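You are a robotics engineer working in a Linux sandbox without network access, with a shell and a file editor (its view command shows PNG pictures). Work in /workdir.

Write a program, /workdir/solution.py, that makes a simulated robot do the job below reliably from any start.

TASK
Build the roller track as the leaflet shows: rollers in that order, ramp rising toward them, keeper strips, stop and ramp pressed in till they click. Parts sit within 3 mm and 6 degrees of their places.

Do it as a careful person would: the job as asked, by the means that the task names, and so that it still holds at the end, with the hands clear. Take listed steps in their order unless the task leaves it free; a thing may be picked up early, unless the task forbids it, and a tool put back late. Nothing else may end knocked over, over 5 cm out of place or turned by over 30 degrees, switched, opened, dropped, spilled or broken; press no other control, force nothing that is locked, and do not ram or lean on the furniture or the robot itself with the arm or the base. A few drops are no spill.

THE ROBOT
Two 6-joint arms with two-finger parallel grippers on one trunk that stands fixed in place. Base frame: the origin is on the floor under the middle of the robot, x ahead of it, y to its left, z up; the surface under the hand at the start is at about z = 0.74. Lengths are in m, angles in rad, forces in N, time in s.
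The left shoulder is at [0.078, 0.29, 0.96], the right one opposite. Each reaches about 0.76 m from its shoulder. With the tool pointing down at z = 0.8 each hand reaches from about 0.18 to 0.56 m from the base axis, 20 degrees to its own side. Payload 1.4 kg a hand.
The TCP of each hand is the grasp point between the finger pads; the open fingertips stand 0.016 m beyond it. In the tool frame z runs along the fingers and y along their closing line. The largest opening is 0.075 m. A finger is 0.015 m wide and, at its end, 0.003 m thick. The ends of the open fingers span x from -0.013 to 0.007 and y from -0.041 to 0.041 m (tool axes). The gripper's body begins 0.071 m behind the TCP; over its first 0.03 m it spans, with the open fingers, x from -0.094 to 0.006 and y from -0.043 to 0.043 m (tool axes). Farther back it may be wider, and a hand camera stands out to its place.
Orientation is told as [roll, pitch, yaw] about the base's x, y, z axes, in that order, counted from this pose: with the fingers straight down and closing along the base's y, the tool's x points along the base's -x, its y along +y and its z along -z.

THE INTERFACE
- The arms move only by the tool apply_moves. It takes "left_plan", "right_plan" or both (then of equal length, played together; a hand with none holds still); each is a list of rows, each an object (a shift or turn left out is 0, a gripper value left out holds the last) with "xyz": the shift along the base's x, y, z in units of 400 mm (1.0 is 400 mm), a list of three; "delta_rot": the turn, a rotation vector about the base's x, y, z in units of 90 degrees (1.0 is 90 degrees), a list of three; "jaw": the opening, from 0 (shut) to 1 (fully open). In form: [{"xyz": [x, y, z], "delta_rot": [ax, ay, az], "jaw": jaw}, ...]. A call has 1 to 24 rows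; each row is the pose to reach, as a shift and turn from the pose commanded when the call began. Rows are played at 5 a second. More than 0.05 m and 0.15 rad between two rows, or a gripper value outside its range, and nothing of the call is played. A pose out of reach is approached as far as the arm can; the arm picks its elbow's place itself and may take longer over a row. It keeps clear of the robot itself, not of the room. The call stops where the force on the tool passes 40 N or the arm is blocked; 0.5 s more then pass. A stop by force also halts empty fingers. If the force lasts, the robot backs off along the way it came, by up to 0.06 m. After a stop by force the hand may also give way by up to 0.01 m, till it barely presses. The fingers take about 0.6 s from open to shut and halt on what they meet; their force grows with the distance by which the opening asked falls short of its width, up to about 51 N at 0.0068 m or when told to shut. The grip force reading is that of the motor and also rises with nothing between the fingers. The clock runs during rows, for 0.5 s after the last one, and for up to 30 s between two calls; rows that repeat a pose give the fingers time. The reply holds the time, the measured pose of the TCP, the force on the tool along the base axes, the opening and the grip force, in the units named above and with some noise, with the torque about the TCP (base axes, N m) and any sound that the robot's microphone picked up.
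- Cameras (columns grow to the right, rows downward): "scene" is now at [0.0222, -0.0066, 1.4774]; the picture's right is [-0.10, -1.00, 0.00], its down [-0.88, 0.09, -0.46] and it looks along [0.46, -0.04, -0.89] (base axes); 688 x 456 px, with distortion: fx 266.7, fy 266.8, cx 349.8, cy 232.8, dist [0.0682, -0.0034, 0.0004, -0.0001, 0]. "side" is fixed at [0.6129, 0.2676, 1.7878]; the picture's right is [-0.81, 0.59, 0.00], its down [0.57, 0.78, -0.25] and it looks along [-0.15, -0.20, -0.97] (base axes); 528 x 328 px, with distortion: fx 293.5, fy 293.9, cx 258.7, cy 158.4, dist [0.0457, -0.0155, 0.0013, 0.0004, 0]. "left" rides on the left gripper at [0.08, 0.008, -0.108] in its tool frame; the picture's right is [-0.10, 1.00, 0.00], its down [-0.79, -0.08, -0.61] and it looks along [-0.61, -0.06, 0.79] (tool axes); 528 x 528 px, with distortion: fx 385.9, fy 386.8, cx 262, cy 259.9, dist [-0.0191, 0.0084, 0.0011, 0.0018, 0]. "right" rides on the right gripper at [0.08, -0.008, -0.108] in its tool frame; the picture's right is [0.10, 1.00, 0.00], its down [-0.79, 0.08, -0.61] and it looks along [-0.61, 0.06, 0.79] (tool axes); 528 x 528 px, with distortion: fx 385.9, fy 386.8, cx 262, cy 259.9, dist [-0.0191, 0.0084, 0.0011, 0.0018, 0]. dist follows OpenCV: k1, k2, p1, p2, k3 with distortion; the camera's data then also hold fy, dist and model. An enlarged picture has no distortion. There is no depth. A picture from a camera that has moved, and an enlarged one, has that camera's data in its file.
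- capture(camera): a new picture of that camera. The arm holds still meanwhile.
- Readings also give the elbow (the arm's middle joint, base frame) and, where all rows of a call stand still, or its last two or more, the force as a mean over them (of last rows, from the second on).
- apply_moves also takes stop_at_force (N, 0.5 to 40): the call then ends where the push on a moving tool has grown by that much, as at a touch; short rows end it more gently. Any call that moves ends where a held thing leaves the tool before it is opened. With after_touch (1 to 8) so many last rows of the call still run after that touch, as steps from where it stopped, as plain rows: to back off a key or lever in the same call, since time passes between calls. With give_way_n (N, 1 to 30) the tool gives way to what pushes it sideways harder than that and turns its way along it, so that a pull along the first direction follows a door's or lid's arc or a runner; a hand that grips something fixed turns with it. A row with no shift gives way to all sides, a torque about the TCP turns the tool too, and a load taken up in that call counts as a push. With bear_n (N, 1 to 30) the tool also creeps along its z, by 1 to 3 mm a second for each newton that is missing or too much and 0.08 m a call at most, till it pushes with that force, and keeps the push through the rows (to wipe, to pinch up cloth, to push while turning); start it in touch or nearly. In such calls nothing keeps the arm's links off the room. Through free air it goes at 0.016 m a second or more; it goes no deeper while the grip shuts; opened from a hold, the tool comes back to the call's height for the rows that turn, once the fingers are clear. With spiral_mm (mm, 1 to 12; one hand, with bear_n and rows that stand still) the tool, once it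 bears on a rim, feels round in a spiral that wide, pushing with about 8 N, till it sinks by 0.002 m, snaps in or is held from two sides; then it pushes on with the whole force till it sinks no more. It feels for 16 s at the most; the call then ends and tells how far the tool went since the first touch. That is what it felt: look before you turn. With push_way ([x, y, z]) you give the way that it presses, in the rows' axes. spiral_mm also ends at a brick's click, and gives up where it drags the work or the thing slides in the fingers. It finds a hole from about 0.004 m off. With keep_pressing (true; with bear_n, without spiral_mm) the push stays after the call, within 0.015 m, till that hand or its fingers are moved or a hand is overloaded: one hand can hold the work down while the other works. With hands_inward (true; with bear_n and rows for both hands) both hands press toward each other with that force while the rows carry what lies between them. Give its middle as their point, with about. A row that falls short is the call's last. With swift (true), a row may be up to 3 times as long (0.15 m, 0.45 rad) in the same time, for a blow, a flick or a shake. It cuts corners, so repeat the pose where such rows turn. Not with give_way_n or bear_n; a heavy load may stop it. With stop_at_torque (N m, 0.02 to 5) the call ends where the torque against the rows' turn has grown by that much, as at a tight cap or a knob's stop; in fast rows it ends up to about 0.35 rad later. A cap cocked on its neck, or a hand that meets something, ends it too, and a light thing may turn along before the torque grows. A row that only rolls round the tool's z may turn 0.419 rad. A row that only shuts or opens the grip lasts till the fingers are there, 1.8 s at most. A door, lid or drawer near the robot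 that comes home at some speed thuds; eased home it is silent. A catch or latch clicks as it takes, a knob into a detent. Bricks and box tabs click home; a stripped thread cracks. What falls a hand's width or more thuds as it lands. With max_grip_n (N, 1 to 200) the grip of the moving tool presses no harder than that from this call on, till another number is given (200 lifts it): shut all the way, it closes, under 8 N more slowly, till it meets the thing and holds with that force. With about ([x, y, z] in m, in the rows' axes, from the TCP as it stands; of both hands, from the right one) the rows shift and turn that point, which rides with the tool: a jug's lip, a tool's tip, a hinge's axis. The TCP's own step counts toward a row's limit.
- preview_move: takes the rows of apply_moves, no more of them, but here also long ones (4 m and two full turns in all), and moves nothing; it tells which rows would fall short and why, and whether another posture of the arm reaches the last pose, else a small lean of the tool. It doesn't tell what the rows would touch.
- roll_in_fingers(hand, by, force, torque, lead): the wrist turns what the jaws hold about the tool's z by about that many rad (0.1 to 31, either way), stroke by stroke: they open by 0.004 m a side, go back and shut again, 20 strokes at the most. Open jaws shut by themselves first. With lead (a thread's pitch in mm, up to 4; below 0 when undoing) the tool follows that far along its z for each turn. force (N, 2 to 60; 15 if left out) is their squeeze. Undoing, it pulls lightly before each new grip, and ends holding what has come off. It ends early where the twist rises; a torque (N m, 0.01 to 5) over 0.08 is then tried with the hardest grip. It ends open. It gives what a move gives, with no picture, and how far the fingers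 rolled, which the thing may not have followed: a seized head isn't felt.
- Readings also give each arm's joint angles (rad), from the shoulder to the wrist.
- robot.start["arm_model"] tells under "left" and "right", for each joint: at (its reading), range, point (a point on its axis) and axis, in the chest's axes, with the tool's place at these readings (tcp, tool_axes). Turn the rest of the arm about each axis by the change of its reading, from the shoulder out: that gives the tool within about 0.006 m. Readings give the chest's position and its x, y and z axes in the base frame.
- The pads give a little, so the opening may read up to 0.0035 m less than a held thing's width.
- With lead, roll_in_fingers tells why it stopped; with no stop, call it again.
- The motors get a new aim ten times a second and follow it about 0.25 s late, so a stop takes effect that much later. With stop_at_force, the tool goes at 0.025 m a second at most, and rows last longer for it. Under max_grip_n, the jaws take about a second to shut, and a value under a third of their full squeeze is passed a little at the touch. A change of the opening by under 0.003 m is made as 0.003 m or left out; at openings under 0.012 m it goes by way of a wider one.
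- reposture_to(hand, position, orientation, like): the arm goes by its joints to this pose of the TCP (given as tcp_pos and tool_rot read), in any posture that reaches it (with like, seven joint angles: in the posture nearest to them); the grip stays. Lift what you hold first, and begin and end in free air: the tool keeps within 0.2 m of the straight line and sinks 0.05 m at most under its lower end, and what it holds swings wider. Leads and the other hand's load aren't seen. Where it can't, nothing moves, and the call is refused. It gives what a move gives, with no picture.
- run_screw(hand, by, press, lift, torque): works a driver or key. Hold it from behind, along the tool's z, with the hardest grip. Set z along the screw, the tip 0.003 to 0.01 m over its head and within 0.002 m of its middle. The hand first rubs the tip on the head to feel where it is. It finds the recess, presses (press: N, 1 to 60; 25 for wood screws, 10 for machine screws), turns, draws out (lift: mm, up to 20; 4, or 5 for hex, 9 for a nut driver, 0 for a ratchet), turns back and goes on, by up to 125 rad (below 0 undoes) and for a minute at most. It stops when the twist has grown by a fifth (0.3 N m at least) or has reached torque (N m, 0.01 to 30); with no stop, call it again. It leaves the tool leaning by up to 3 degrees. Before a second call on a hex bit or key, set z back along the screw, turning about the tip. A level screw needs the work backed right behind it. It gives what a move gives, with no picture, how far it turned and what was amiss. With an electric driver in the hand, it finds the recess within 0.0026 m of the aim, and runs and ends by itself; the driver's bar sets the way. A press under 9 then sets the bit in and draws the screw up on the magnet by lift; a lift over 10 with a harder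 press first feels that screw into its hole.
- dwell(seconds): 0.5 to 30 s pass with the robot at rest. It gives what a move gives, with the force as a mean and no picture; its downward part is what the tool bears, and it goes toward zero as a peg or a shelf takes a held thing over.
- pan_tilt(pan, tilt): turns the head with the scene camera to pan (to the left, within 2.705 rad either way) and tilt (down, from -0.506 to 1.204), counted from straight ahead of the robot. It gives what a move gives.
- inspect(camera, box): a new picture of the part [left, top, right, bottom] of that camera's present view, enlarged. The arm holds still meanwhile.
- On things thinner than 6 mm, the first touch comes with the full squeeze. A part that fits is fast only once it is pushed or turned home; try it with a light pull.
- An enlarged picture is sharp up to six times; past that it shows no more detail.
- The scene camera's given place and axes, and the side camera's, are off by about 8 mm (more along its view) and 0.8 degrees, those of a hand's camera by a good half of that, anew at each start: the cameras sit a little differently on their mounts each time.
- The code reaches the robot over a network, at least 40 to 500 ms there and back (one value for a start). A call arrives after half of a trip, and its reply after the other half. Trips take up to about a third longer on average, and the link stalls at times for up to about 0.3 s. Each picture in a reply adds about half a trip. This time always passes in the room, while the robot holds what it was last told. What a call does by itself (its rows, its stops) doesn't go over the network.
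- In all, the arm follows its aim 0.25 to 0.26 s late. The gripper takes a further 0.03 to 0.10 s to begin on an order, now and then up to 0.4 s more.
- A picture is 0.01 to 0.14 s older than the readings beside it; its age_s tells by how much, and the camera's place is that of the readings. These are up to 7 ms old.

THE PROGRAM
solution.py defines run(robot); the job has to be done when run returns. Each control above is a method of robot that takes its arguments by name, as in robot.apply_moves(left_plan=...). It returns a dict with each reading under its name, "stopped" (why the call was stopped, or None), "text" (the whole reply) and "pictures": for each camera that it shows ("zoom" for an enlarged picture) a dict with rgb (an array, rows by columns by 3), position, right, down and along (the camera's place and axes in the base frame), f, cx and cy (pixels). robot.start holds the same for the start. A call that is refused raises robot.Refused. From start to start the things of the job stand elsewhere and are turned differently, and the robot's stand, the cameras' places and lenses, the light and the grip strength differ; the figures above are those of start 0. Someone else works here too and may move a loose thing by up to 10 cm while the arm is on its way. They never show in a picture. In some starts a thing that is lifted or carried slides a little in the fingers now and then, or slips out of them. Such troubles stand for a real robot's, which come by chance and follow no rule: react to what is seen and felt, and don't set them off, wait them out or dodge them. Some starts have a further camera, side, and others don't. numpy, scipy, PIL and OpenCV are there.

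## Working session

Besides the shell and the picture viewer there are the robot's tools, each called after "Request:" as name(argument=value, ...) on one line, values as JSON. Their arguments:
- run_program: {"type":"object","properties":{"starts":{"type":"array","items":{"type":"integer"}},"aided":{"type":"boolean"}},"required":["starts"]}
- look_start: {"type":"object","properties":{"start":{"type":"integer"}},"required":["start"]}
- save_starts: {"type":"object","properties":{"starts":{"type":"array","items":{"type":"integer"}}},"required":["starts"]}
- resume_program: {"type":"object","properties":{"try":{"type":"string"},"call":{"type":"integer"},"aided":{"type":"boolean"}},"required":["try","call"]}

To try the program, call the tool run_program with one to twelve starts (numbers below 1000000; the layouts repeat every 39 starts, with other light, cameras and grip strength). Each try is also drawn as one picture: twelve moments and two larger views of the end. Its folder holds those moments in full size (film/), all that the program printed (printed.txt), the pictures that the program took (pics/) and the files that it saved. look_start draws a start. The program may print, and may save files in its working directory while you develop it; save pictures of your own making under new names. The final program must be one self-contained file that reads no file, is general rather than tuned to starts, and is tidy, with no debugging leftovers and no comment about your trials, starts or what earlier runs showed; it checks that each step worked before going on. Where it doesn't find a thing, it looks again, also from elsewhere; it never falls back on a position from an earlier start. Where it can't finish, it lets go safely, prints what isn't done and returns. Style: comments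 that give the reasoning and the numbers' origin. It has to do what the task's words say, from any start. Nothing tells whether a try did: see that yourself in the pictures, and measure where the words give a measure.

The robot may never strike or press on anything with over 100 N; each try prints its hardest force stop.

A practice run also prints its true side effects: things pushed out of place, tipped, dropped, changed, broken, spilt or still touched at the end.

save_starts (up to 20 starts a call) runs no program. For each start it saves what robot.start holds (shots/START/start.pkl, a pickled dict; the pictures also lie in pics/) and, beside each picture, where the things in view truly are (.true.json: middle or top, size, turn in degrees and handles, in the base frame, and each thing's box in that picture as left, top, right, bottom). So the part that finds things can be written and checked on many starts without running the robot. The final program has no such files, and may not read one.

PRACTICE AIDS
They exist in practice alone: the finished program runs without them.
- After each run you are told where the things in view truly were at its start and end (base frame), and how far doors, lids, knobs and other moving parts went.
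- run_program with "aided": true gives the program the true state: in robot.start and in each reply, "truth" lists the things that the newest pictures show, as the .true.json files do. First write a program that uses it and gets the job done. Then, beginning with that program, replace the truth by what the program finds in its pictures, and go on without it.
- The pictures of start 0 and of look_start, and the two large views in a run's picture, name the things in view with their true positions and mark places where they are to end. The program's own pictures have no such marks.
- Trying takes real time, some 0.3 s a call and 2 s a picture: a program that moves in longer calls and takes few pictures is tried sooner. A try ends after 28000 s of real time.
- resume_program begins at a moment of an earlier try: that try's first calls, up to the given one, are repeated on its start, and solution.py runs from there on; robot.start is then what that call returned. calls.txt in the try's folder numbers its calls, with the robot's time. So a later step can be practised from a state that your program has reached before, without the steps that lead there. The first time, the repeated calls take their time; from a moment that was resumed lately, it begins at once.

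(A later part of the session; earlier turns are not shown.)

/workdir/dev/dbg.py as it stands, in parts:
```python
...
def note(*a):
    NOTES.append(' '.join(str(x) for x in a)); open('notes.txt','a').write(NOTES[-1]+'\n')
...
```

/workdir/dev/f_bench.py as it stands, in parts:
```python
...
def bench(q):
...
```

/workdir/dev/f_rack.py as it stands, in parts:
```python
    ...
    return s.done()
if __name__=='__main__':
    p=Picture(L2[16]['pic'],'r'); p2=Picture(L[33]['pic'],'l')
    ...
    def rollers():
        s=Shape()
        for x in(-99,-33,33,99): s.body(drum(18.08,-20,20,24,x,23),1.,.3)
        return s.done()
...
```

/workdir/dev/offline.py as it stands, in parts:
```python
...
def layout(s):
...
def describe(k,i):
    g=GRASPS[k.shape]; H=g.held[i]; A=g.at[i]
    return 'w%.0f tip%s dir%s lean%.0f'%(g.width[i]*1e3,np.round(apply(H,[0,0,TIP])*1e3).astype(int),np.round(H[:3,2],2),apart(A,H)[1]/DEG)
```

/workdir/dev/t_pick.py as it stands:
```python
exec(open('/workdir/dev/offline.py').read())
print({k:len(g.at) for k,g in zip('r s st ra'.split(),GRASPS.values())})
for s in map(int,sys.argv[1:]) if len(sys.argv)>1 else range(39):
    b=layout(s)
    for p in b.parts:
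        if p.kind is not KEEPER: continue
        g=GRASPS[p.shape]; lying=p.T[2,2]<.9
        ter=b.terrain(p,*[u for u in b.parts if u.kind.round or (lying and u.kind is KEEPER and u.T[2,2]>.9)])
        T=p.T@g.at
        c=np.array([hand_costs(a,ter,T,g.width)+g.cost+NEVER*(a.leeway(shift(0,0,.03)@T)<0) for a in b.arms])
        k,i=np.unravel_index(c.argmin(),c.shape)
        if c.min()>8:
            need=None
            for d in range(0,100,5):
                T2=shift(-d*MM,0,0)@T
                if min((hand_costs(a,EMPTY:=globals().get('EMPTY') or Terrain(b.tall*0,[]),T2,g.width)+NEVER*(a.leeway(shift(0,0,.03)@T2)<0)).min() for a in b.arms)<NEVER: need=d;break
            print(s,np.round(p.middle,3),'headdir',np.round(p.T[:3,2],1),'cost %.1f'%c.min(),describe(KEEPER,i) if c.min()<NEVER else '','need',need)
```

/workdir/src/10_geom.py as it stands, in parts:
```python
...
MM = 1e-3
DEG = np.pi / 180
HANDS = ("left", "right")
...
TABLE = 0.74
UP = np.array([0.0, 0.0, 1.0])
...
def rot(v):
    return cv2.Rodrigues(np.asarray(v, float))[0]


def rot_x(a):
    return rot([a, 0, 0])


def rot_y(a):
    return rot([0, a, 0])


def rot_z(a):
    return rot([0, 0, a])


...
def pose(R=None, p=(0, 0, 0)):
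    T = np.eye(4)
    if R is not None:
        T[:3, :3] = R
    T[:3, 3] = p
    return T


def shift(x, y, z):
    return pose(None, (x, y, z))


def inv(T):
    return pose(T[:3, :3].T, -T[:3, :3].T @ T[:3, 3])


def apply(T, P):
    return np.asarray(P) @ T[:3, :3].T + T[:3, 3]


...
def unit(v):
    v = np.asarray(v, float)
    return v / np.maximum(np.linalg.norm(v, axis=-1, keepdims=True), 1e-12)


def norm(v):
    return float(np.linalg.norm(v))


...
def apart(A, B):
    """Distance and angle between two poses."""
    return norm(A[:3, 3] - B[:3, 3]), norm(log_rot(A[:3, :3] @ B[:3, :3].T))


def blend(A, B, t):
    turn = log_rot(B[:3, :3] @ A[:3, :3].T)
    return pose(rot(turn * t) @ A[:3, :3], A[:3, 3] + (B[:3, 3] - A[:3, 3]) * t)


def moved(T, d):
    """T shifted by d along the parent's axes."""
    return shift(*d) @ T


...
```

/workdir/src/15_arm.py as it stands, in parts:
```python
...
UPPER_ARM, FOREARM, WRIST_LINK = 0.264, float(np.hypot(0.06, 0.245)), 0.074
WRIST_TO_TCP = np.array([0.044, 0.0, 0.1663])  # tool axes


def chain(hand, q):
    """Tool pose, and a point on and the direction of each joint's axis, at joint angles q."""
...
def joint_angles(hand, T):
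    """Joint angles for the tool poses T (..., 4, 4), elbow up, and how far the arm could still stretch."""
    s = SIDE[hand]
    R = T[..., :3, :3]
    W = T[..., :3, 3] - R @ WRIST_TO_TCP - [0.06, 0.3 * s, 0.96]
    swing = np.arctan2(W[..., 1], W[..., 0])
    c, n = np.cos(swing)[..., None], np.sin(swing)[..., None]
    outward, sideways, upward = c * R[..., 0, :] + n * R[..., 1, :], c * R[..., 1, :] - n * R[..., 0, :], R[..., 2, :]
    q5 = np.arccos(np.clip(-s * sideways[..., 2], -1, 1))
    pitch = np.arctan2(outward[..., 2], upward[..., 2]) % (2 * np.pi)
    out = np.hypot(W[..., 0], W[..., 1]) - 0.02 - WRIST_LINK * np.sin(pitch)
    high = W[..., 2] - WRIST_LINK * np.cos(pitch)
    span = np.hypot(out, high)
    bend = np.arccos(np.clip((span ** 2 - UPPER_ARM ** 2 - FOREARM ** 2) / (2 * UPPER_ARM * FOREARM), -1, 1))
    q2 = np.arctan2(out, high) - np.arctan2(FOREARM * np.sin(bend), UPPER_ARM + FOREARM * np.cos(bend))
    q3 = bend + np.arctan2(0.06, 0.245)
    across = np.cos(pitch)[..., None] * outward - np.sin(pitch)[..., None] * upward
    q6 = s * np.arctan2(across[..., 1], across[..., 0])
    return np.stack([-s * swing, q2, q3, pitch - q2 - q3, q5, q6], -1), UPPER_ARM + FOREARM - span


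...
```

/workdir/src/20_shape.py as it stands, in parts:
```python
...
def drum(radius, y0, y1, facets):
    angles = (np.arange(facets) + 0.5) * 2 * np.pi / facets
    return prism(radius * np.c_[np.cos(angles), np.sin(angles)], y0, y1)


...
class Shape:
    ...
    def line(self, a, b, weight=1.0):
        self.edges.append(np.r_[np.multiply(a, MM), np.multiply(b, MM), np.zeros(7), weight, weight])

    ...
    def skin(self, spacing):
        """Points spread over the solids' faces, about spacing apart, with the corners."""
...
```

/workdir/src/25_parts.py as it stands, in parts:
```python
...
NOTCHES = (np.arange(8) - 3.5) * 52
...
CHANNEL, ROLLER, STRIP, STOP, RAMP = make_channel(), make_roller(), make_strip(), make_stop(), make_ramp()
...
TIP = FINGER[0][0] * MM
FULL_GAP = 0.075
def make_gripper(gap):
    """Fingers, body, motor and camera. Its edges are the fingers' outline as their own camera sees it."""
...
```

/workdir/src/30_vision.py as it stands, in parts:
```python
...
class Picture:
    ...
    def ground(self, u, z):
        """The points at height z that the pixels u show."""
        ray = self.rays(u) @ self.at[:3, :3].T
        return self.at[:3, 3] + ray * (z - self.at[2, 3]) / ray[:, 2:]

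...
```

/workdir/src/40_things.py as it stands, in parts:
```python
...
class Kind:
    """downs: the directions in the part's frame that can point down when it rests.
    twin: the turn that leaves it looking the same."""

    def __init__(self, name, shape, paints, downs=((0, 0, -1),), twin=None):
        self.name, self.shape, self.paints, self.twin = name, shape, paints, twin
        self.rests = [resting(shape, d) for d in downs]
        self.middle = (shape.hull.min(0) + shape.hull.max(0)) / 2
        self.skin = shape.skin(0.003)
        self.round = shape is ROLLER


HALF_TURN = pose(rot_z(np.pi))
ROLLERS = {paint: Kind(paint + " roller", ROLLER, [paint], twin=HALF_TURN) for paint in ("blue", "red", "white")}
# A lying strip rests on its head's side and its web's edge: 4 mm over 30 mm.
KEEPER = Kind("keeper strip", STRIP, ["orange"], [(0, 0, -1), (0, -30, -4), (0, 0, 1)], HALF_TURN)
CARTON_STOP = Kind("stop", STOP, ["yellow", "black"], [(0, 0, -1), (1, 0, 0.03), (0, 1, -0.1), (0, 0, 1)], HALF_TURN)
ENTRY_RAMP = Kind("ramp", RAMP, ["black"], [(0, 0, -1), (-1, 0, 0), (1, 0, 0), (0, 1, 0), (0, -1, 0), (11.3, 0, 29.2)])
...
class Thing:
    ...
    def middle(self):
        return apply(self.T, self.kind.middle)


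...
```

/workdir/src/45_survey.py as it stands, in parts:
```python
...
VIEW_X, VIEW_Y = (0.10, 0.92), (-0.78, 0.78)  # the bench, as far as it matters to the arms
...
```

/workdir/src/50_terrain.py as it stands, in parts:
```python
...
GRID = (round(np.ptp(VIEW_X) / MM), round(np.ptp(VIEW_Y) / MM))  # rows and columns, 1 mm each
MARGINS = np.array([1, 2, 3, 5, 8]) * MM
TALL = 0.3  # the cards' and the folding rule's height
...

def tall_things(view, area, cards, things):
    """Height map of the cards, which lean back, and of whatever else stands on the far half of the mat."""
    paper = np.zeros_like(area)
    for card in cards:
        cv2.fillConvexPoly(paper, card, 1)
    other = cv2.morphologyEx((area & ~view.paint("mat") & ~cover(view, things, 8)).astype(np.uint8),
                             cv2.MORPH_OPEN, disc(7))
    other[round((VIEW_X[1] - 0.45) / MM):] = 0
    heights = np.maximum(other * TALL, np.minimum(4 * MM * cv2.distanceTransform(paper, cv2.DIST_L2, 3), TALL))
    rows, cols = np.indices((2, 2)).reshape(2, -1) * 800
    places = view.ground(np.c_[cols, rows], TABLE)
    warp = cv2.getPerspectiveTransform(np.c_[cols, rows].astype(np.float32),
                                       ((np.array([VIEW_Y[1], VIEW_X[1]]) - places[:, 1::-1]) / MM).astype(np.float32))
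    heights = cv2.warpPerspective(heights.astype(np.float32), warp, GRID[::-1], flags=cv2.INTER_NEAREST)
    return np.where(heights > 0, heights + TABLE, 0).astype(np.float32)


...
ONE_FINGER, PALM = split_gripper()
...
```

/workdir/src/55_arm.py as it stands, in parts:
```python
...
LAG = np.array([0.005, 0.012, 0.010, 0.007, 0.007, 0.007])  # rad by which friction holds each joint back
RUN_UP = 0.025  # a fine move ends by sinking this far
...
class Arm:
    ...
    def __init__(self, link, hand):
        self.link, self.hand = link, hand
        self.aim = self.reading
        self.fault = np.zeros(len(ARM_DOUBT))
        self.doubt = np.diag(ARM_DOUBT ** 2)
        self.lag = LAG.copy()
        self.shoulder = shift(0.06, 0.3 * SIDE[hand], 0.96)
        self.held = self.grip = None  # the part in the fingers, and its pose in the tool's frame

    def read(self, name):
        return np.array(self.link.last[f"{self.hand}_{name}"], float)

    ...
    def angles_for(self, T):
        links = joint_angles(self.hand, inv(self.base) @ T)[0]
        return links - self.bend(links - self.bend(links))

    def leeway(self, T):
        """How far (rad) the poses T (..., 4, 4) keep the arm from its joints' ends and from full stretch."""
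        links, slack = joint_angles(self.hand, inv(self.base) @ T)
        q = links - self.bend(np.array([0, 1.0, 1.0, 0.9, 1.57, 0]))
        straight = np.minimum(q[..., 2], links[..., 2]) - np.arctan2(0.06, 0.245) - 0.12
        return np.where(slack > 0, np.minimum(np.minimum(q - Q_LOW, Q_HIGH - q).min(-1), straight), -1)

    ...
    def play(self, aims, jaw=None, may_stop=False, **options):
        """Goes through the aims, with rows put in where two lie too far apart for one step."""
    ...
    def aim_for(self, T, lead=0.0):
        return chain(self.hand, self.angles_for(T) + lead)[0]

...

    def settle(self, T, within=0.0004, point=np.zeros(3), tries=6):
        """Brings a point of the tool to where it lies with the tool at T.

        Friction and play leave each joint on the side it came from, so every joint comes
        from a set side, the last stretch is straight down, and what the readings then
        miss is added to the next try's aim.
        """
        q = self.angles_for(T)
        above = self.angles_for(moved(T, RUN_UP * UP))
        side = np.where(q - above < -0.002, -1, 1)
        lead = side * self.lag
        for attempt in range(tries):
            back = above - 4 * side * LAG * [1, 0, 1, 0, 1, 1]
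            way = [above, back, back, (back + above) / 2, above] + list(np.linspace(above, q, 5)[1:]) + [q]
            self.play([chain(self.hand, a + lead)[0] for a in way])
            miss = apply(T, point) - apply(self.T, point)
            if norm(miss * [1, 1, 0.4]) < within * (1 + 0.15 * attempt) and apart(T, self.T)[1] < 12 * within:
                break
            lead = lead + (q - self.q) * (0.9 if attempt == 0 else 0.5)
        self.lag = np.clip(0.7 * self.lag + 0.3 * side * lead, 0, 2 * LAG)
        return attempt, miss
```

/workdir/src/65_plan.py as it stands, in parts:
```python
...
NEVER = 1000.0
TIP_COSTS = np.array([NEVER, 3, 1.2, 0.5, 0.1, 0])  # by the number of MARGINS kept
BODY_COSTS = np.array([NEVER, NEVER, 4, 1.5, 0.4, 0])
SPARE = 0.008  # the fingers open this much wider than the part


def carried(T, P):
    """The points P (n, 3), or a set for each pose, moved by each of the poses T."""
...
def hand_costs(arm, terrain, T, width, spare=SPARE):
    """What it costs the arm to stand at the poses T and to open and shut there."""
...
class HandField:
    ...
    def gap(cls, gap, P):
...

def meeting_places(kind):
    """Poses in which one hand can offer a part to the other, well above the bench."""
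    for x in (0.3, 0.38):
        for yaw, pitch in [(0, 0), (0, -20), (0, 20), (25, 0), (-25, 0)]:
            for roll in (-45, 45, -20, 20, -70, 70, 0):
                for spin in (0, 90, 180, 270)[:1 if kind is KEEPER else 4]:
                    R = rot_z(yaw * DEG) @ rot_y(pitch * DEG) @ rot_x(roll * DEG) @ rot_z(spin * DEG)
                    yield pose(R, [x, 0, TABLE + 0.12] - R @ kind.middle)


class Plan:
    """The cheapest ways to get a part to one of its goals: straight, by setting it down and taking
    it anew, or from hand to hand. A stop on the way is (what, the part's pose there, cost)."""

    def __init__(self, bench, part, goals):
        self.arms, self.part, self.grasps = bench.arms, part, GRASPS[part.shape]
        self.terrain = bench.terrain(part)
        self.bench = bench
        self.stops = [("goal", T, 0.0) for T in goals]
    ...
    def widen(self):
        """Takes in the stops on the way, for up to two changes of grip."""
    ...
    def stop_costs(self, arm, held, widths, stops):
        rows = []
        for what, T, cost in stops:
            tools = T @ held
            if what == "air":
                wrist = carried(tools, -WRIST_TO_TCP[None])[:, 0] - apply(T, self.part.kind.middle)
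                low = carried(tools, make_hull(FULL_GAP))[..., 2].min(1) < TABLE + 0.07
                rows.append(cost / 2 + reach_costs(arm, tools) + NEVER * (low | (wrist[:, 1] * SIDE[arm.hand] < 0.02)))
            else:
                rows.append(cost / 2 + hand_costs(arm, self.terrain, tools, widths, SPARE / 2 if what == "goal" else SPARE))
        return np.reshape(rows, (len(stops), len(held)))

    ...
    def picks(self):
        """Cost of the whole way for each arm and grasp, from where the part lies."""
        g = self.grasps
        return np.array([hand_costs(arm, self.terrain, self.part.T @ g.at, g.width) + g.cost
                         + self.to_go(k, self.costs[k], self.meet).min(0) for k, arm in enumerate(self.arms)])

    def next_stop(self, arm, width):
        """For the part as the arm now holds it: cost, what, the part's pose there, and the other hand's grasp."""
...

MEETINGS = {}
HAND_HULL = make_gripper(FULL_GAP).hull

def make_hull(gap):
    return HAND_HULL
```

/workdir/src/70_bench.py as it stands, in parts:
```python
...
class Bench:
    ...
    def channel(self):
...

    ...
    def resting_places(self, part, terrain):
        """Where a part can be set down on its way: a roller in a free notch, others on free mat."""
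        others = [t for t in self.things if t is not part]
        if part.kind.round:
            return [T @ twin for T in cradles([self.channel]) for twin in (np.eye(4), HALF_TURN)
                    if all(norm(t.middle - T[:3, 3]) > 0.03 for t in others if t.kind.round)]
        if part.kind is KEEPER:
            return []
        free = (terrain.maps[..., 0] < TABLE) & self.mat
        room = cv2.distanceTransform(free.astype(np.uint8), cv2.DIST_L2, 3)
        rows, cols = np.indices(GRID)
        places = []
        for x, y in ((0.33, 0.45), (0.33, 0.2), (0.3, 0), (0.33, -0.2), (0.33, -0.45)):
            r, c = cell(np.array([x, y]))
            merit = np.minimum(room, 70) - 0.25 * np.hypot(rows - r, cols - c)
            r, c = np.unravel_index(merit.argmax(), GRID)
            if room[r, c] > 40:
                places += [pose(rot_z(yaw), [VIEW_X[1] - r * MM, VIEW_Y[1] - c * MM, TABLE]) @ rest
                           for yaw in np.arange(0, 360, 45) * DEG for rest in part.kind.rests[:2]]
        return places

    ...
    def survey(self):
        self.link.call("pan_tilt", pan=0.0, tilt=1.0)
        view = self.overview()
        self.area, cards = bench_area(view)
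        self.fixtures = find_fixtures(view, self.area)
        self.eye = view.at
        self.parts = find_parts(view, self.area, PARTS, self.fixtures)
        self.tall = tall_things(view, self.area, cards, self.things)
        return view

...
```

```bash
cd /workdir; cat > src/62_grasps.py <<'E'


# ---------------------------------------------------------------- ways to hold a part

X, Y = np.eye(3)[:2]


def tool_on(point, closing, approach, tilt=0, depth=0):
    """A tool pose whose fingers lie over a point and end `depth` beyond it (mm), tilted about the closing line."""
    approach = rot(closing * tilt * DEG) @ approach
    return pose(np.c_[np.cross(closing, approach), closing, approach], (point + depth * approach) * MM - TIP * approach)


def grasp(held, width, cost, at=None, span=None):
    """held: the tool's pose in the part's frame, with the part flat to the pads and `width` mm wide.
    A grasp from askew begins `at` another pose, where the part spans more. cost: how poor a hold it is."""
    return held, width * MM, cost, held if at is None else at, (span or width) * MM


class Grasps:
    """A table of grasps, each also with the hand, and a part that has a twin side, turned half round."""

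    def __init__(self, kind, rows):
        twins = [np.eye(4)] + [kind.twin] * (kind.twin is not None)
        table = [(twin @ held @ flip, width, cost, twin @ at @ flip, span)
                 for held, width, cost, at, span in rows for flip in (np.eye(4), HALF_TURN)
                 if PALM.gap(apply(inv(held @ flip), kind.skin[::8])).min() > 0.006 for twin in twins]
        keys = np.round([np.r_[row[3][:3].ravel(), row[1]] for row in table], 5) + 0.0
        table = [table[i] for i in np.unique(keys, axis=0, return_index=True)[1]]
        self.held, self.width, self.cost, self.at, self.span = [np.array(column) for column in zip(*table)]
        self.square = np.abs(self.at - self.held).max((1, 2)) < 0.03


def roller_grasps():
    for lean in (0, 15, 30):
        R = rot_y(lean * DEG)
        for tilt in range(-30, 31, 10):
            for side, depth in ((0, 7), (0, 4.5), (-4, 6), (4, 6), (-8, 5), (8, 5)):
                cost = (tilt / 30) ** 2 + lean / 15 + abs(side) / 8 + (7 - depth) / 4
                yield grasp(tool_on(side * Y, R @ X, R @ -UP, tilt, depth), 36, cost)


def standing_strip_grasps():
    """Across the head, at the places that come to lie between two rollers."""
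    for x in (0, 52, -52):
        for tilt in range(-30, 31, 10):
            for depth, lean in ((7, 0), (5.5, 0), (5.5, 10), (5.5, 20)):
                point, R = np.array([x, 0, 38 - depth]), rot_x(lean * DEG)
                cost = (tilt / 30) ** 2 + abs(x) / 100 + (7 - depth) / 3 + lean / 5
                yield grasp(tool_on(point, Y, -UP, tilt), 13.2, cost, tool_on(point, R @ Y, R @ -UP, tilt), 13.2 + lean / 8)


def lying_strip_grasps():
    """From the head's top to the web's edge, or to the step under the head.

    Many strips lie beyond the reach of an upright hand. Fingertips that end at different heights
    lean the hand; and a tilted hand that comes from askew turns the strip toward the robot.
    """
    ways = [(0, web, head, (web + 2) / 2 * (web > -2) + (head + 1) / 4 * (head > -1))
            for web, head in ((-3, -3), (-1.5, -1.5), (-1.2, -5), (0.3, -5), (-1.2, 1.5), (-1, 4), (0.3, 0.3))]
    ways += [(30, 3, 3 - 8 * np.tan(lean * DEG), 4 + lean / 10) for lean in (15, 25, 33, 40)]
    for x in range(-80, 81, 20):
        for tilt in (0, -15, 15, -30, 30, 45, -45):
            for z, low, top, cost in ways:
                # A tilted fingertip ends in a corner, 6 mm from its middle.
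                tip = np.array([x, (low + top) / 2 + 6 * np.sin(abs(tilt) * DEG), (38 + z) / 2])
                closing = unit([0, top - low, 38 - z])
                for askew in (0, 15, 28)[:3 if abs(tilt) >= 30 and top > 0 and z == 0 else 1]:
                    R = rot_y(askew * np.sign(tilt) * DEG)
                    yield grasp(tool_on(tip, UP, -Y, tilt), 38 - z, cost + (tilt / 30) ** 2 + (x / 70) ** 2 + askew / 3,
                                tool_on(tip, R @ closing, R @ np.cross(closing, -X), tilt),
                                (38 - z) / np.cos(askew * DEG) + 24 * np.tan(askew * DEG))


def stop_grasps():
    for tilt in range(0, 181, 15):
        for z in (50, 60):
            yield grasp(tool_on(z * UP, Y, -UP, tilt, 7), 50, 0.3 + (z - 50) / 30)
        if tilt >= 90:
            yield grasp(tool_on(12 * UP, Y, -UP, tilt, 7), 43.2, 0.8)
    for tilt in range(0, 91, 15):
        yield grasp(tool_on(56 * UP, X, -UP, tilt, 7), 20.8, 0)


def ramp_grasps():
    for tilt in range(-180, 180, 15):
        for point, cost in (((0, 0, 18), 0), ((-3, 0, 29), 0.4), ((0, 0, 10), 0.4)):
            yield grasp(tool_on(np.array(point), Y, -UP, tilt, 6), 43.2, cost)
        for z, cost in ((18, 0), (26, 0.4)):
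            yield grasp(tool_on(z * UP, X, -UP, tilt, 5), 29.2, cost)


GRASPS = {kind.shape: Grasps(kind, rows) for kind, rows in (
    (ROLLERS["white"], roller_grasps()), (KEEPER, [*standing_strip_grasps(), *lying_strip_grasps()]),
    (CARTON_STOP, stop_grasps()), (ENTRY_RAMP, ramp_grasps()))}
E
sed -i 's/hand_costs(a,ter,T,g.width)/hand_costs(a,ter,T,g.span)/; s/T2,g.width/T2,g.span/' dev/t_pick.py; sed -i 's/self.part.T @ g.at, g.width/self.part.T @ g.at, g.span/' src/65_plan.py; time python3 dev/t_pick.py 6 7 23 24 32 34 35; sed -i 's/rot_y(askew \* np.sign(tilt) \* DEG)/rot_y(-askew * np.sign(tilt) * DEG)/' src/62_grasps.py;  python3 dev/t_pick.py 6 7 23 24 32 34 35
```

```text
{'r': 420, 's': 3436, 'st': 148, 'ra': 240}
6 [ 0.628 -0.242  0.747] headdir [1.  0.1 0. ] cost 2000.0  need 10
7 [0.71  0.081 0.745] headdir [-1.   0.2  0.1] cost 9.2 w8 tip[-20   1  34] dir[ 0.26 -0.97  0.  ] lean40 need 0
7 [ 0.695 -0.297  0.745] headdir [ 1.  -0.2  0.1] cost 2000.0  need 20
23 [0.685 0.212 0.747] headdir [ 1.  -0.2  0. ] cost 2000.0  need 65
23 [ 0.68  -0.074  0.747] headdir [-1.  -0.2  0.2] cost 8.8 w8 tip[40  0 34] dir[ 0. -1.  0.] lean40 need 0
24 [ 0.669 -0.021  0.745] headdir [1.  0.  0.1] cost 2000.0  need 15
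32 [0.709 0.12  0.745] headdir [-1.   0.1  0.1] cost 8.3 w8 tip[ 0  0 34] dir[ 0. -1.  0.] lean40 need 0
32 [ 0.717 -0.225  0.745] headdir [ 1.  -0.2  0.1] cost 2000.0  need 35
34 [0.691 0.073 0.745] headdir [ 1.  -0.1  0.1] cost 2000.0  need 40
34 [ 0.719 -0.215  0.745] headdir [-1.  -0.1  0.1] cost 8.3 w8 tip[ 0  0 34] dir[ 0. -1.  0.] lean40 need 0
35 [ 0.629 -0.333  0.747] headdir [1.  0.1 0. ] cost 1005.7  need 5
{'r': 420, 's': 3436, 'st': 148, 'ra': 240}
7 [0.71  0.081 0.745] headdir [-1.   0.2  0.1] cost 9.2 w8 tip[-20   1  34] dir[ 0.26 -0.97  0.  ] lean40 need 0
7 [ 0.695 -0.297  0.745] headdir [ 1.  -0.2  0.1] cost 8.6 w38 tip[-20   5  19] dir[ 0.5  -0.87  0.  ] lean17 need 0
23 [0.685 0.212 0.747] headdir [ 1.  -0.2  0. ] cost 14.1 w38 tip[20  6 19] dir[ 0.71 -0.71  0.  ] lean29 need 0
23 [ 0.68  -0.074  0.747] headdir [-1.  -0.2  0.2] cost 8.8 w8 tip[40  0 34] dir[ 0. -1.  0.] lean40 need 0
24 [ 0.669 -0.021  0.745] headdir [1.  0.  0.1] cost 1007.8  need 5
32 [0.709 0.12  0.745] headdir [-1.   0.1  0.1] cost 8.3 w8 tip[ 0  0 34] dir[ 0. -1.  0.] lean40 need 0
32 [ 0.717 -0.225  0.745] headdir [ 1.  -0.2  0.1] cost 1007.8  need 10
34 [0.691 0.073 0.745] headdir [ 1.  -0.1  0.1] cost 1012.9  need 20
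34 [ 0.719 -0.215  0.745] headdir [-1.  -0.1  0.1] cost 8.3 w8 tip[ 0  0 34] dir[ 0. -1.  0.] lean40 need 0
real	0m7.624s
user	0m6.856s
sys	0m1.024s
```

```bash
cd /workdir; python3 - <<'E'
def sub(f,a,b,n=1):
    s=open(f).read(); assert a in s,(f,a); open(f,'w').write(s.replace(a,b) if n==0 else s.replace(a,b,n))
sub('src/15_arm.py',"(2 * UPPER_ARM * FOREARM), -1, 1))","(2 * UPPER_ARM * FOREARM), -1, np.cos(LEAST_BEND)))")
sub('src/15_arm.py',"WRIST_TO_TCP = np.array([0.044, 0.0, 0.1663])  # tool axes\n","WRIST_TO_TCP = np.array([0.044, 0.0, 0.1663])  # tool axes\nLEAST_BEND = 0.12  # the elbow is never straightened further; that costs 1 mm of reach\n")
sub('src/15_arm.py',"UPPER_ARM + FOREARM - span","UPPER_ARM + FOREARM - MM - span")
sub('src/55_arm.py',"np.arctan2(0.06, 0.245) - 0.12","np.arctan2(0.06, 0.245) - LEAST_BEND")
sub('src/55_arm.py',"        self.lag = LAG.copy()\n","        self.lag = LAG.copy()\n        self.lead = np.zeros(6)  # by how much the aim ran ahead of the joints in the last fine move\n")
s=open('src/55_arm.py').read()
s=s[:s.index("    def settle(")]+'''    def settle(self, T, within=0.0004, point=np.zeros(3), back=UP, tries=6):
        """Brings a point of the tool to where it lies with the tool at T.

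        Friction and play leave each joint on the side it came from, so every joint comes
        from a set side, the last stretch is straight (against `back`), and what the readings
        then miss is added to the next try's aim.
        """
        q = self.angles_for(T)
        before = self.angles_for(moved(T, RUN_UP * back))
        side = np.where(q - before < -0.002, -1, 1)
        swing = before - side * np.maximum(4 * LAG - np.abs(q - before), 0)
        self.lead = side * self.lag
        for attempt in range(tries):
            if attempt:
                self.lead = self.lead + (q - self.q) * (0.9 if attempt == 1 else 0.5)
            way = [before, swing, swing, (swing + before) / 2, before] + list(np.linspace(before, q, 5)[1:]) + [q]
            self.play([chain(self.hand, a + self.lead)[0] for a in way])
            miss = apply(T, point) - apply(self.T, point)
            miss -= 0.6 * (miss @ back) * back
            if norm(miss) < within * (1 + 0.15 * attempt) and apart(T, self.T)[1] < 12 * within:
                break
        self.lag = np.clip(0.7 * self.lag + 0.3 * side * (self.lead + q - self.q), 0, 2 * LAG)
        note("  settle", self.hand, attempt, np.round((apply(T, point) - apply(self.T, point)) * 1e3, 1), "%.2f" % (apart(T, self.T)[1] / DEG))

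    def glide(self, start, end, step=0.006, **options):
        """Goes on in a straight line from the pose at which the arm has settled."""
        n = int(apart(start, end)[0] / step) + 1
        way = [blend(start, end, min(i / n, 1)) for i in range(1, n + 2)]
        return self.play([self.aim_for(T, self.lead) for T in way], **options)
'''
open('src/55_arm.py','w').write(s)
sub('src/50_terrain.py',"MARGINS = np.array([1, 2, 3, 5, 8]) * MM","MARGINS = np.array([0, 1, 2, 3, 5, 8]) * MM")
sub('src/65_plan.py',"np.array([NEVER, 3, 1.2, 0.5, 0.1, 0])","np.array([NEVER, 8, 3, 1.2, 0.5, 0.1, 0])")
sub('src/65_plan.py',"np.array([NEVER, NEVER, 4, 1.5, 0.4, 0])","np.array([NEVER, NEVER, 8, 4, 1.5, 0.4, 0])")
sub('src/62_grasps.py','''    for lean in (0, 15, 30):
        R = rot_y(lean * DEG)
''','''    """Across the drum. Its spin doesn't matter, so a hand that leans to reach it can put it in upright."""
    for lean in (0, 15, -15, 30, -30):
        R = rot_y(lean * DEG)
''')
sub('src/62_grasps.py',"+ lean / 15 + abs(side)","+ abs(lean) / 15 + abs(side)")
sub('src/62_grasps.py',"yield grasp(tool_on(side * Y, R @ X, R @ -UP, tilt, depth), 36, cost)","yield grasp(tool_on(side * Y, X, -UP, tilt, depth), 36, cost, tool_on(side * Y, R @ X, R @ -UP, tilt, depth))")
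sub('src/50_terrain.py','''    rows, cols = np.indices((2, 2)).reshape(2, -1) * 800
    places = view.ground(np.c_[cols, rows], TABLE)
    warp = cv2.getPerspectiveTransform(np.c_[cols, rows].astype(np.float32),
                                       ((np.array([VIEW_Y[1], VIEW_X[1]]) - places[:, 1::-1]) / MM).astype(np.float32))
    heights = cv2.warpPerspective(heights.astype(np.float32), warp, GRID[::-1], flags=cv2.INTER_NEAREST)
''','''    heights = on_grid(view, heights)
''')
sub('src/50_terrain.py','''def tall_things(''','''def on_grid(view, image):
    """An image that goes with a view from above, laid on the grid of the height maps."""
    u = np.array([[0, 0], [800, 0], [0, 800], [800, 800]], np.float32)
    cells = (np.array([VIEW_Y[1], VIEW_X[1]]) - view.ground(u, TABLE)[:, 1::-1]) / MM
    warp = cv2.getPerspectiveTransform(u, cells.astype(np.float32))
    return cv2.warpPerspective(image.astype(np.float32), warp, GRID[::-1], flags=cv2.INTER_NEAREST)


def tall_things(''')
sub('src/70_bench.py',"        self.eye = view.at\n","        self.eye, self.mat = view.at, on_grid(view, self.area) > 0\n")
E
cat > dev/t_plan.py <<'E'
exec(open('/workdir/dev/offline.py').read())
def seats(kind):
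    if kind is KEEPER: return [shift(x*MM,y*MM,3*MM) for x in(-103,103) for y in(-28,28)]
    return [shift(-225*MM,0,3*MM)] if kind is CARTON_STOP else [shift(222*MM,0,3*MM)]
def story(b,p,goals):
    t0=time.time(); goals=[T@w for T in goals for w in [np.eye(4)]+[p.kind.twin]*(p.kind.twin is not None)]
    plan=Plan(b,p,goals); c=plan.picks()
    if c.min()>6: c=plan.widen().picks()
    k,i=np.unravel_index(c.argmin(),c.shape); g=plan.grasps; out='%s %s cost %.1f: %s[%s]'%(p.kind.name,np.round(p.middle[:2],2),c.min(),HANDS[k][0],describe(p.kind,i))
    while c.min()<NEVER:
        a=b.arms[k]; a.grip=inv(g.held[i]); cost,what,T,j=plan.next_stop(a,g.width[i]); out+=' > %s%s'%(what,np.round(T[:2,3],2))
        if what!='air': out+=' slant %.0f'%(np.arccos(-(T@g.held[i])[2,2])/DEG); break
        k,i=1-k,j; out+=' %s[%s]'%(HANDS[k][0],describe(p.kind,i))
        if len(out)>600: break
    print(out,'%.1fs'%(time.time()-t0)); return c.min(),(T if c.min()<NEVER else None)
if __name__=='__main__':
  for s in map(int,sys.argv[1:]):
    b=layout(s); C=b.channel.T; print('start',s)
    R=[p for p in b.parts if p.kind.round]
    for p,k in zip(sorted(R,key=lambda p:['b','r','w'].index(p.kind.name[0])),(7,1,4,0,2,3,5,6)):
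        T=C@shift(NOTCHES[k]*MM,0,.025); story(b,p,[T]); p.T=T
    for p,S in zip(sorted([p for p in b.parts if p.kind is KEEPER],key=lambda p:-p.T[2,2]),seats(KEEPER)): story(b,p,[C@S]); p.T=C@S
    for p in b.parts:
        if p.kind in(CARTON_STOP,ENTRY_RAMP): story(b,p,[C@seats(p.kind)[0]]); p.T=C@seats(p.kind)[0]
E
time python3 dev/t_plan.py 0
```

```text
start 0
blue roller [0.37 0.34] cost 1000.2: l[w36 tip[ 0  1 -7] dir[ 0.    0.17 -0.98] lean0] 1.4s
red roller [ 0.37 -0.34] cost 1.6: r[w36 tip[ 0 -3 -6] dir[ 0.   -0.5  -0.87] lean0] > goal[0.37 0.16] slant 30 0.3s
red roller [ 0.5  -0.34] cost 0.4: r[w36 tip[ 0  1 -7] dir[ 0.    0.17 -0.98] lean0] > goal[0.37 0.  ] slant 10 0.3s
white roller [0.31 0.34] cost 0.6: l[w36 tip[ 0  1 -7] dir[ 0.    0.17 -0.98] lean0] > goal[0.37 0.21] slant 10 0.3s
white roller [0.44 0.34] cost 0.6: l[w36 tip[ 0  1 -7] dir[ 0.    0.17 -0.98] lean0] > goal[0.37 0.11] slant 10 0.3s
white roller [0.5  0.34] cost 0.8: l[w36 tip[ 0  1 -7] dir[ 0.    0.17 -0.98] lean0] > goal[0.37 0.06] slant 10 0.3s
white roller [ 0.44 -0.34] cost 0.4: r[w36 tip[ 0  1 -7] dir[ 0.    0.17 -0.98] lean0] > goal[ 0.36 -0.05] slant 10 0.3s
white roller [ 0.3  -0.34] cost 0.4: r[w36 tip[ 0  1 -7] dir[ 0.    0.17 -0.98] lean0] > goal[ 0.36 -0.1 ] slant 10 0.3s
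keeper strip [ 0.49 -0.14] cost 1.2: r[w13 tip[ 0  0 32] dir[-0.17  0.   -0.98] lean0] > goal[0.34 0.13] slant 10 0.3s
keeper strip [0.49 0.14] cost 1.5: l[w13 tip[52  0 32] dir[ 0.  0. -1.] lean0] > goal[0.4  0.13] slant 0 0.3s
keeper strip [ 0.6  -0.07] cost 1001.0: l[w13 tip[ 0  0 32] dir[ 0.  0. -1.] lean0] 13.2s
keeper strip [0.64 0.17] cost 9.1: l[w38 tip[20  0 19] dir[ 0. -1.  0.] lean4] > air[0.3  0.01] r[w13 tip[-52   0  32] dir[ 0.17 -0.   -0.98] lean0] > goal[ 0.39 -0.07] slant 10 1.2s
stop [ 0.25 -0.12] cost 6.7: l[w50 tip[ 6  0 46] dir[ 0.87 -0.   -0.5 ] lean0] > rest[0.26 0.09] slant 60 2.4s
ramp [0.26 0.18] cost 15.5: l[w43 tip[-6  0 10] dir[-1.  0. -0.] lean0] > air[0.31 0.01] r[w29 tip[ 0  0 21] dir[ 0.  0. -1.] lean0] > goal[ 0.36 -0.19] slant 0 4.0s
real	0m25.945s
user	0m24.926s
sys	0m1.780s
```

```bash
cd /workdir; python3 - <<'E'
def sub(f,a,b,n=1):
    s=open(f).read(); assert a in s,(f,a); open(f,'w').write(s.replace(a,b) if n==0 else s.replace(a,b,n))
s=open('src/62_grasps.py').read()
a=s.index("def roller_grasps"); b=s.index("def standing_strip_grasps")
s=s[:a]+'''def roller_grasps():
    """By its end faces, above the hubs. That centres it in the one direction in which it fits tightly."""
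    for above, cost in ((9.5, 0), (11.5, 0.6)):
        yield grasp(tool_on(above * UP, Y, -UP), 40, cost)


'''+s[b:]
s=s.replace('''    """A table of grasps, each also with the hand, and a part that has a twin side, turned half round."""''','''    """A table of grasps, each also with the hand turned half round, and on each of the part's twins."""''')
s=s.replace("        twins = [np.eye(4)] + [kind.twin] * (kind.twin is not None)\n","").replace("for twin in twins]","for twin in kind.twins]")
open('src/62_grasps.py','w').write(s)
f='src/40_things.py'
sub(f,"twin: the turn that leaves it looking the same.","twins: the turns that leave it looking the same.")
sub(f,"twin=None):\n        self.name, self.shape, self.paints, self.twin = name, shape, paints, twin","twins=(np.eye(4),)):\n        self.name, self.shape, self.paints, self.twins = name, shape, paints, twins")
sub(f,'''ROLLERS = {paint: Kind(paint + " roller", ROLLER, [paint], twin=HALF_TURN)''','''EITHER_WAY = (np.eye(4), HALF_TURN)
SPINS = [way @ pose(rot_y(a * DEG)) for way in EITHER_WAY for a in range(-40, 41, 10)]
ROLLERS = {paint: Kind(paint + " roller", ROLLER, [paint], twins=SPINS)''')
sub(f,"(0, 0, 1)], HALF_TURN)","(0, 0, 1)], EITHER_WAY)",0)
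sub('src/62_grasps.py',"for flip in (np.eye(4), HALF_TURN)","for flip in EITHER_WAY")
sub('src/70_bench.py',"for twin in (np.eye(4), HALF_TURN)","for twin in SPINS")
sub('dev/t_plan.py',"[np.eye(4)]+[p.kind.twin]*(p.kind.twin is not None)","p.kind.twins")
E
cat > /tmp/d.py <<'E'
exec(open('/workdir/dev/t_plan.py').read().split("if __name__")[0])
b=layout(0); C=b.channel.T
R=[p for p in b.parts if p.kind.round]
for p,k in zip(sorted(R,key=lambda p:['b','r','w'].index(p.kind.name[0])),(7,1,4,0,2,3,5,6)):
    T=C@shift(NOTCHES[k]*MM,0,.025); story(b,p,[T]); p.T=T
p=[p for p in b.parts if p.kind is KEEPER and abs(p.middle[0]-.6)<.01][0]
for S in seats(KEEPER):
    pl=Plan(b,p,[C@S]); print([c.min() for c in pl.costs])
print([hand_costs(a,pl.terrain,p.T@pl.grasps.at,pl.grasps.span).min() for a in b.arms],p.T)
E
python3 /tmp/d.py
```

```text
blue roller [0.37 0.34] cost 1.2: l[w40 tip[ 0  0 12] dir[ 0.  0. -1.] lean0] > goal[ 0.36 -0.15] slant 20 0.2s
red roller [ 0.37 -0.34] cost 1.2: r[w40 tip[ 0  0 12] dir[ 0.  0. -1.] lean0] > goal[0.37 0.16] slant 20 0.2s
red roller [ 0.5  -0.34] cost 0.5: r[w40 tip[ 0  0 10] dir[ 0.  0. -1.] lean0] > goal[0.37 0.  ] slant 0 0.2s
white roller [0.31 0.34] cost 0.5: l[w40 tip[ 0  0 10] dir[ 0.  0. -1.] lean0] > goal[0.37 0.21] slant 0 0.2s
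white roller [0.44 0.34] cost 0.5: l[w40 tip[ 0  0 10] dir[ 0.  0. -1.] lean0] > goal[0.37 0.11] slant 0 0.2s
white roller [0.5  0.34] cost 0.5: l[w40 tip[ 0  0 10] dir[ 0.  0. -1.] lean0] > goal[0.37 0.06] slant 0 0.2s
white roller [ 0.44 -0.34] cost 0.5: r[w40 tip[ 0  0 10] dir[ 0.  0. -1.] lean0] > goal[ 0.36 -0.05] slant 0 0.2s
white roller [ 0.3  -0.34] cost 0.5: r[w40 tip[ 0  0 10] dir[ 0.  0. -1.] lean0] > goal[ 0.36 -0.1 ] slant 0 0.2s
[np.float64(0.5101295500585814), np.float64(0.5)]
[np.float64(0.5), np.float64(0.5304617419786709)]
[np.float64(0.5), np.float64(1.2)]
[np.float64(0.5), np.float64(0.5304617419786709)]
[np.float64(0.29183396504692827), np.float64(0.04959653787110321)] [[-0.1908 -0.1366  0.9721  0.5845]
 [ 0.9816 -0.0266  0.189  -0.0716]
 [ 0.      0.9903  0.1392  0.7426]
 [ 0.      0.      0.      1.    ]]
```

```bash
cd /workdir; python3 dev/t_plan.py 0 7| grep -v "roller.*cost [0-2]\."
```

```text
start 0
keeper strip [ 0.49 -0.14] cost 1.2: r[w13 tip[ 0  0 32] dir[-0.17  0.   -0.98] lean0] > goal[0.34 0.13] slant 10 0.3s
keeper strip [0.49 0.14] cost 1.5: l[w13 tip[52  0 32] dir[ 0.  0. -1.] lean0] > goal[0.4  0.13] slant 0 0.4s
keeper strip [ 0.6  -0.07] cost 1001.0: l[w13 tip[ 0  0 32] dir[ 0.  0. -1.] lean0] 13.3s
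keeper strip [0.64 0.17] cost 9.1: l[w38 tip[20  0 19] dir[ 0. -1.  0.] lean4] > air[0.3  0.01] r[w13 tip[-52   0  32] dir[ 0.17 -0.   -0.98] lean0] > goal[ 0.39 -0.07] slant 10 1.1s
stop [ 0.25 -0.12] cost 6.7: l[w50 tip[ 6  0 46] dir[ 0.87 -0.   -0.5 ] lean0] > rest[0.26 0.09] slant 60 2.2s
ramp [0.26 0.18] cost 15.5: l[w43 tip[-6  0 10] dir[-1.  0. -0.] lean0] > air[0.31 0.01] r[w29 tip[ 0  0 21] dir[ 0.  0. -1.] lean0] > goal[ 0.36 -0.19] slant 0 3.6s
start 7
blue roller [0.47 0.38] cost 7.5: l[w40 tip[ 0  0 12] dir[ 0.  0. -1.] lean0] > rest[ 0.5 -0. ] slant 20 0.9s
red roller [ 0.47 -0.28] cost 7.5: r[w40 tip[ 0  0 12] dir[ 0.  0. -1.] lean0] > rest[ 0.5 -0. ] slant 20 0.8s
red roller [ 0.6  -0.28] cost 7.7: r[w40 tip[-4  0 11] dir[ 0.34  0.   -0.94] lean0] > rest[ 0.5 -0. ] slant 20 0.7s
keeper strip [0.64 0.18] cost 5.1: l[w13 tip[ 0  0 32] dir[ 0.  0. -1.] lean20] > goal[0.47 0.18] slant 0 0.3s
keeper strip [ 0.64 -0.08] cost 15.3: r[w8 tip[40 -1 34] dir[0. 1. 0.] lean25] > air[ 0.31 -0.01] l[w13 tip[ 0  0 32] dir[ 0.  0. -1.] lean0] > goal[0.53 0.18] slant 0 1.3s
keeper strip [0.71 0.08] cost 17.0: l[w8 tip[-60   1  34] dir[ 0.26 -0.97  0.  ] lean40] > air[0.3  0.01] r[w13 tip[ 0  0 32] dir[ 0.17  0.   -0.98] lean0] > goal[ 0.47 -0.03] slant 10 0.9s
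keeper strip [ 0.7 -0.3] cost 1002.3: r[w13 tip[ 0  0 32] dir[ 0.34  0.   -0.94] lean0] 0.9s
stop [ 0.5  -0.38] cost 7.3: r[w50 tip[ 7  0 50] dir[ 1. -0. -0.] lean0] > rest[ 0.36 -0.03] slant 2 1.3s
ramp [0.39 0.26] cost 15.7: l[w43 tip[-6  0  8] dir[-0.97  0.   -0.26] lean0] > air[0.31 0.01] r[w29 tip[ 0  0 21] dir[ 0.  0. -1.] lean0] > goal[ 0.5  -0.14] slant 0 1.6s
```

```bash
cd /workdir; python3 - <<'E'
def sub(f,a,b,n=1):
    s=open(f).read(); assert a in s,(f,a); open(f,'w').write(s.replace(a,b) if n==0 else s.replace(a,b,n))
f='src/65_plan.py'
s=open(f).read()
a=s.index("def meeting_places"); b=s.index("class Plan")
s=s[:a]+'''def meeting_places(kind):
    """Poses in which one hand can offer a part to the other, well above the bench."""
    turns = [(yaw, pitch, roll) for yaw, pitch in ((0, 0), (0, -20), (0, 20), (25, 0), (-25, 0))
             for roll in (-45, 45, -20, 20, -70, 70)] + [(0, 0, 0), (90, 0, 0), (60, 0, 0), (-60, 0, 0)]
    for x in (0.32, 0.39):
        for yaw, pitch, roll in turns:
            for spin in range(0, 360, 180 if kind is KEEPER else 90):
                R = rot_z(yaw * DEG) @ rot_y(pitch * DEG) @ rot_x(roll * DEG) @ rot_z(spin * DEG)
                yield pose(R, [x, 0, TABLE + 0.12] - R @ kind.middle)


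'''+s[b:]
s=s[:s.index("MEETINGS = {}")].rstrip()+"\n"
s=s.replace("make_hull(FULL_GAP)","HAND_HULL")
s=s.replace("SPARE = 0.008  # the fingers open this much wider than the part\n","SPARE = 0.008  # the fingers open this much wider than the part\nHAND_HULL = make_gripper(FULL_GAP).hull\nMEETINGS = {}  # tables of meeting_costs, which take seconds to work out\n")
s=s.replace("""                rows.append(cost / 2 + hand_costs(arm, self.terrain, tools, widths, SPARE / 2 if what == "goal" else SPARE))""","""                # From an upright hand the camera sees best whether the part lies over its place.
                slanted = 8 * (1 + tools[:, 2, 2]) * (what == "goal")
                rows.append(cost / 2 + slanted + hand_costs(arm, self.terrain, tools, widths, SPARE / 2))""")
open(f,'w').write(s)
E
python3 dev/t_plan.py 0 7 9 13| grep -v "roller.*cost [0-2]\."
```

```text
start 0
keeper strip [ 0.49 -0.14] cost 1.3: r[w13 tip[ 0  0 32] dir[-0.17  0.   -0.98] lean0] > goal[0.34 0.13] slant 10 0.3s
keeper strip [0.49 0.14] cost 1.5: l[w13 tip[52  0 32] dir[ 0.  0. -1.] lean0] > goal[0.4  0.13] slant 0 0.3s
keeper strip [ 0.6  -0.07] cost 8.7: r[w38 tip[-40   0  19] dir[ 0. -1.  0.] lean4] > air[ 0.33 -0.01] l[w13 tip[ 0  0 32] dir[ 0.  0. -1.] lean0] > goal[ 0.34 -0.07] slant 0 13.4s
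keeper strip [0.64 0.17] cost 9.2: l[w38 tip[20  0 19] dir[ 0. -1.  0.] lean4] > air[0.32 0.01] r[w13 tip[-52   0  32] dir[ 0.17 -0.   -0.98] lean0] > goal[ 0.39 -0.07] slant 10 1.7s
stop [ 0.25 -0.12] cost 6.7: l[w50 tip[ 6  0 46] dir[ 0.87 -0.   -0.5 ] lean0] > rest[0.26 0.09] slant 60 2.2s
ramp [0.26 0.18] cost 15.5: l[w43 tip[-6  0 10] dir[-1.  0. -0.] lean0] > air[0.33 0.01] r[w29 tip[ 0  0 21] dir[ 0.  0. -1.] lean0] > goal[ 0.36 -0.19] slant 0 3.9s
start 7
blue roller [0.47 0.38] cost 7.5: l[w40 tip[ 0  0 12] dir[ 0.  0. -1.] lean0] > rest[ 0.5 -0. ] slant 20 1.0s
red roller [ 0.47 -0.28] cost 7.5: r[w40 tip[ 0  0 12] dir[ 0.  0. -1.] lean0] > rest[ 0.5 -0. ] slant 20 0.9s
red roller [ 0.6  -0.28] cost 7.8: r[w40 tip[-4  0 11] dir[ 0.34  0.   -0.94] lean0] > rest[ 0.5 -0. ] slant 20 0.7s
keeper strip [0.64 0.18] cost 5.1: l[w13 tip[ 0  0 32] dir[ 0.  0. -1.] lean20] > goal[0.47 0.18] slant 0 0.4s
keeper strip [ 0.64 -0.08] cost 14.1: r[w13 tip[52  0 32] dir[-0.5   0.   -0.87] lean20] > air[0.32 0.  ] l[w13 tip[-52   0  32] dir[ 0.17 -0.   -0.98] lean0] > goal[0.53 0.18] slant 10 2.2s
keeper strip [0.71 0.08] cost 17.2: l[w8 tip[-60   1  34] dir[ 0.26 -0.97  0.  ] lean40] > air[0.32 0.01] r[w13 tip[ 0  0 32] dir[ 0.17  0.   -0.98] lean0] > goal[ 0.47 -0.03] slant 10 1.9s
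keeper strip [ 0.7 -0.3] cost 26.1: r[w38 tip[20  3 19] dir[ 0.5  -0.87  0.  ] lean28] > air[ 0.32 -0.01] l[w13 tip[52  0 32] dir[-0.34  0.   -0.94] lean0] > goal[ 0.53 -0.03] slant 20 1.8s
stop [ 0.5  -0.38] cost 7.8: r[w43 tip[ 7  0 14] dir[ 0.97 -0.    0.26] lean0] > air[ 0.32 -0.03] l[w21 tip[ 0  0 49] dir[ 0.  0. -1.] lean0] > goal[0.5 0.3] slant 0 1.5s
ramp [0.39 0.26] cost 15.7: l[w43 tip[-6  0  8] dir[-0.97  0.   -0.26] lean0] > air[0.33 0.01] r[w29 tip[ 0  0 21] dir[ 0.  0. -1.] lean0] > goal[ 0.5  -0.14] slant 0 1.8s
start 9
white roller [0.54 0.18] cost 14.7: l[w40 tip[-2  0 11] dir[ 0.17  0.   -0.98] lean0] > rest[ 0.5  -0.05] slant 30 0.6s
white roller [0.6  0.18] cost 14.8: l[w40 tip[-4  0 11] dir[ 0.34  0.   -0.94] lean0] > rest[ 0.5  -0.05] slant 30 0.5s
keeper strip [ 0.59 -0.28] cost 3.0: r[w13 tip[ 0  0 32] dir[ 0.  0. -1.] lean10] > goal[ 0.53 -0.28] slant 0 0.3s
keeper strip [0.52 0.12] cost 8.8: l[w38 tip[60 -1 19] dir[ 0.26 -0.97  0.  ] lean0] > air[0.33 0.01] r[w13 tip[ 0  0 32] dir[ 0.  0. -1.] lean0] > goal[ 0.48 -0.29] slant 0 2.0s
keeper strip [ 0.71 -0.38] cost 20.2: r[w8 tip[-20   0  34] dir[ 0. -1.  0.] lean33] > air[ 0.32 -0.01] l[w13 tip[52  0 32] dir[-0.5   0.   -0.87] lean0] > goal[ 0.53 -0.08] slant 30 1.6s
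keeper strip [ 0.38 -0.09] cost 7.8: l[w38 tip[-40  -3  19] dir[ 0. -1.  0.] lean0] > air[0.31 0.01] r[w13 tip[ 0  0 32] dir[ 0.  0. -1.] lean0] > goal[ 0.47 -0.08] slant 0 2.3s
stop [ 0.31 -0.47] cost 11.9: r[w50 tip[ 7  0 50] dir[ 1. -0. -0.] lean0] > rest[ 0.39 -0.02] slant 2 1.2s
ramp [0.44 0.28] cost 1002.6: l[w43 tip[-6  0 18] dir[-1.  0. -0.] lean0] 1.3s
start 13
white roller [0.31 0.24] cost 3.5: r[w40 tip[-7  0  9] dir[ 0.64 -0.   -0.77] lean0] > goal[ 0.37 -0.28] slant 0 0.2s
white roller [0.44 0.24] cost 3.0: l[w40 tip[ 0  0 12] dir[ 0.  0. -1.] lean0] > goal[ 0.37 -0.17] slant 20 0.2s
keeper strip [0.54 0.04] cost 3.8: r[w13 tip[52  0 32] dir[-0.17  0.   -0.98] lean10] > goal[ 0.4 -0.2] slant 10 0.4s
keeper strip [ 0.49 -0.24] cost 1.1: r[w13 tip[ 0  0 32] dir[ 0.  0. -1.] lean0] > goal[ 0.34 -0.2 ] slant 0 0.3s
keeper strip [ 0.52 -0.26] cost 1.0: r[w13 tip[ 0  0 32] dir[ 0.  0. -1.] lean0] > goal[0.41 0.  ] slant 0 0.3s
keeper strip [0.64 0.08] cost 13.6: l[w8 tip[-40   3  34] dir[ 0.26 -0.97  0.  ] lean15] > air[0.31 0.01] r[w13 tip[ 0  0 32] dir[ 0.  0. -1.] lean0] > goal[0.35 0.01] slant 0 1.7s
stop [ 0.61 -0.12] cost 7.0: r[w50 tip[ 6  0 56] dir[ 0.87 -0.   -0.5 ] lean0] > rest[ 0.26 -0.2 ] slant 60 1.3s
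ramp [0.26 0.14] cost 17.2: r[w43 tip[-5  0 13] dir[-0.87  0.    0.5 ] lean0] > air[ 0.4  -0.02] l[w29 tip[ 0  0 21] dir[ 0.  0. -1.] lean0] > goal[0.38 0.12] slant 0 1.8s
```

```bash
cd /workdir; head -14 runs/011_start0/calls.txt | cut -c1-220; tail -3 runs/011_start0/calls.txt | cut -c1-200; ls runs/011_start0; cat runs/011_start0/printed.txt | head; ls runs/011_start0/pics | wc -l; df -h /workdir | tail -1; du -sh runs
```

```text
1 1.3 s pan_tilt
2 2.8 s apply_moves
3 7.8 s apply_moves
4 8.9 s apply_moves
5 10.3 s apply_moves
6 15.2 s apply_moves
7 16.6 s apply_moves
8 17.0 s capture
9 17.6 s inspect
10 18.2 s inspect
11 18.9 s inspect
12 19.5 s inspect
13 20.1 s inspect
14 20.8 s inspect
178 399.4 s apply_moves
179 404.4 s apply_moves
180 406.5 s apply_moves
calls.txt
film
film.png
log.pkl
notes.txt
pics
printed.txt
solution.py
time 406.5 150.5464437007904
94
/dev/vda        252G  2.1G   80G   3% /
507M	runs
```

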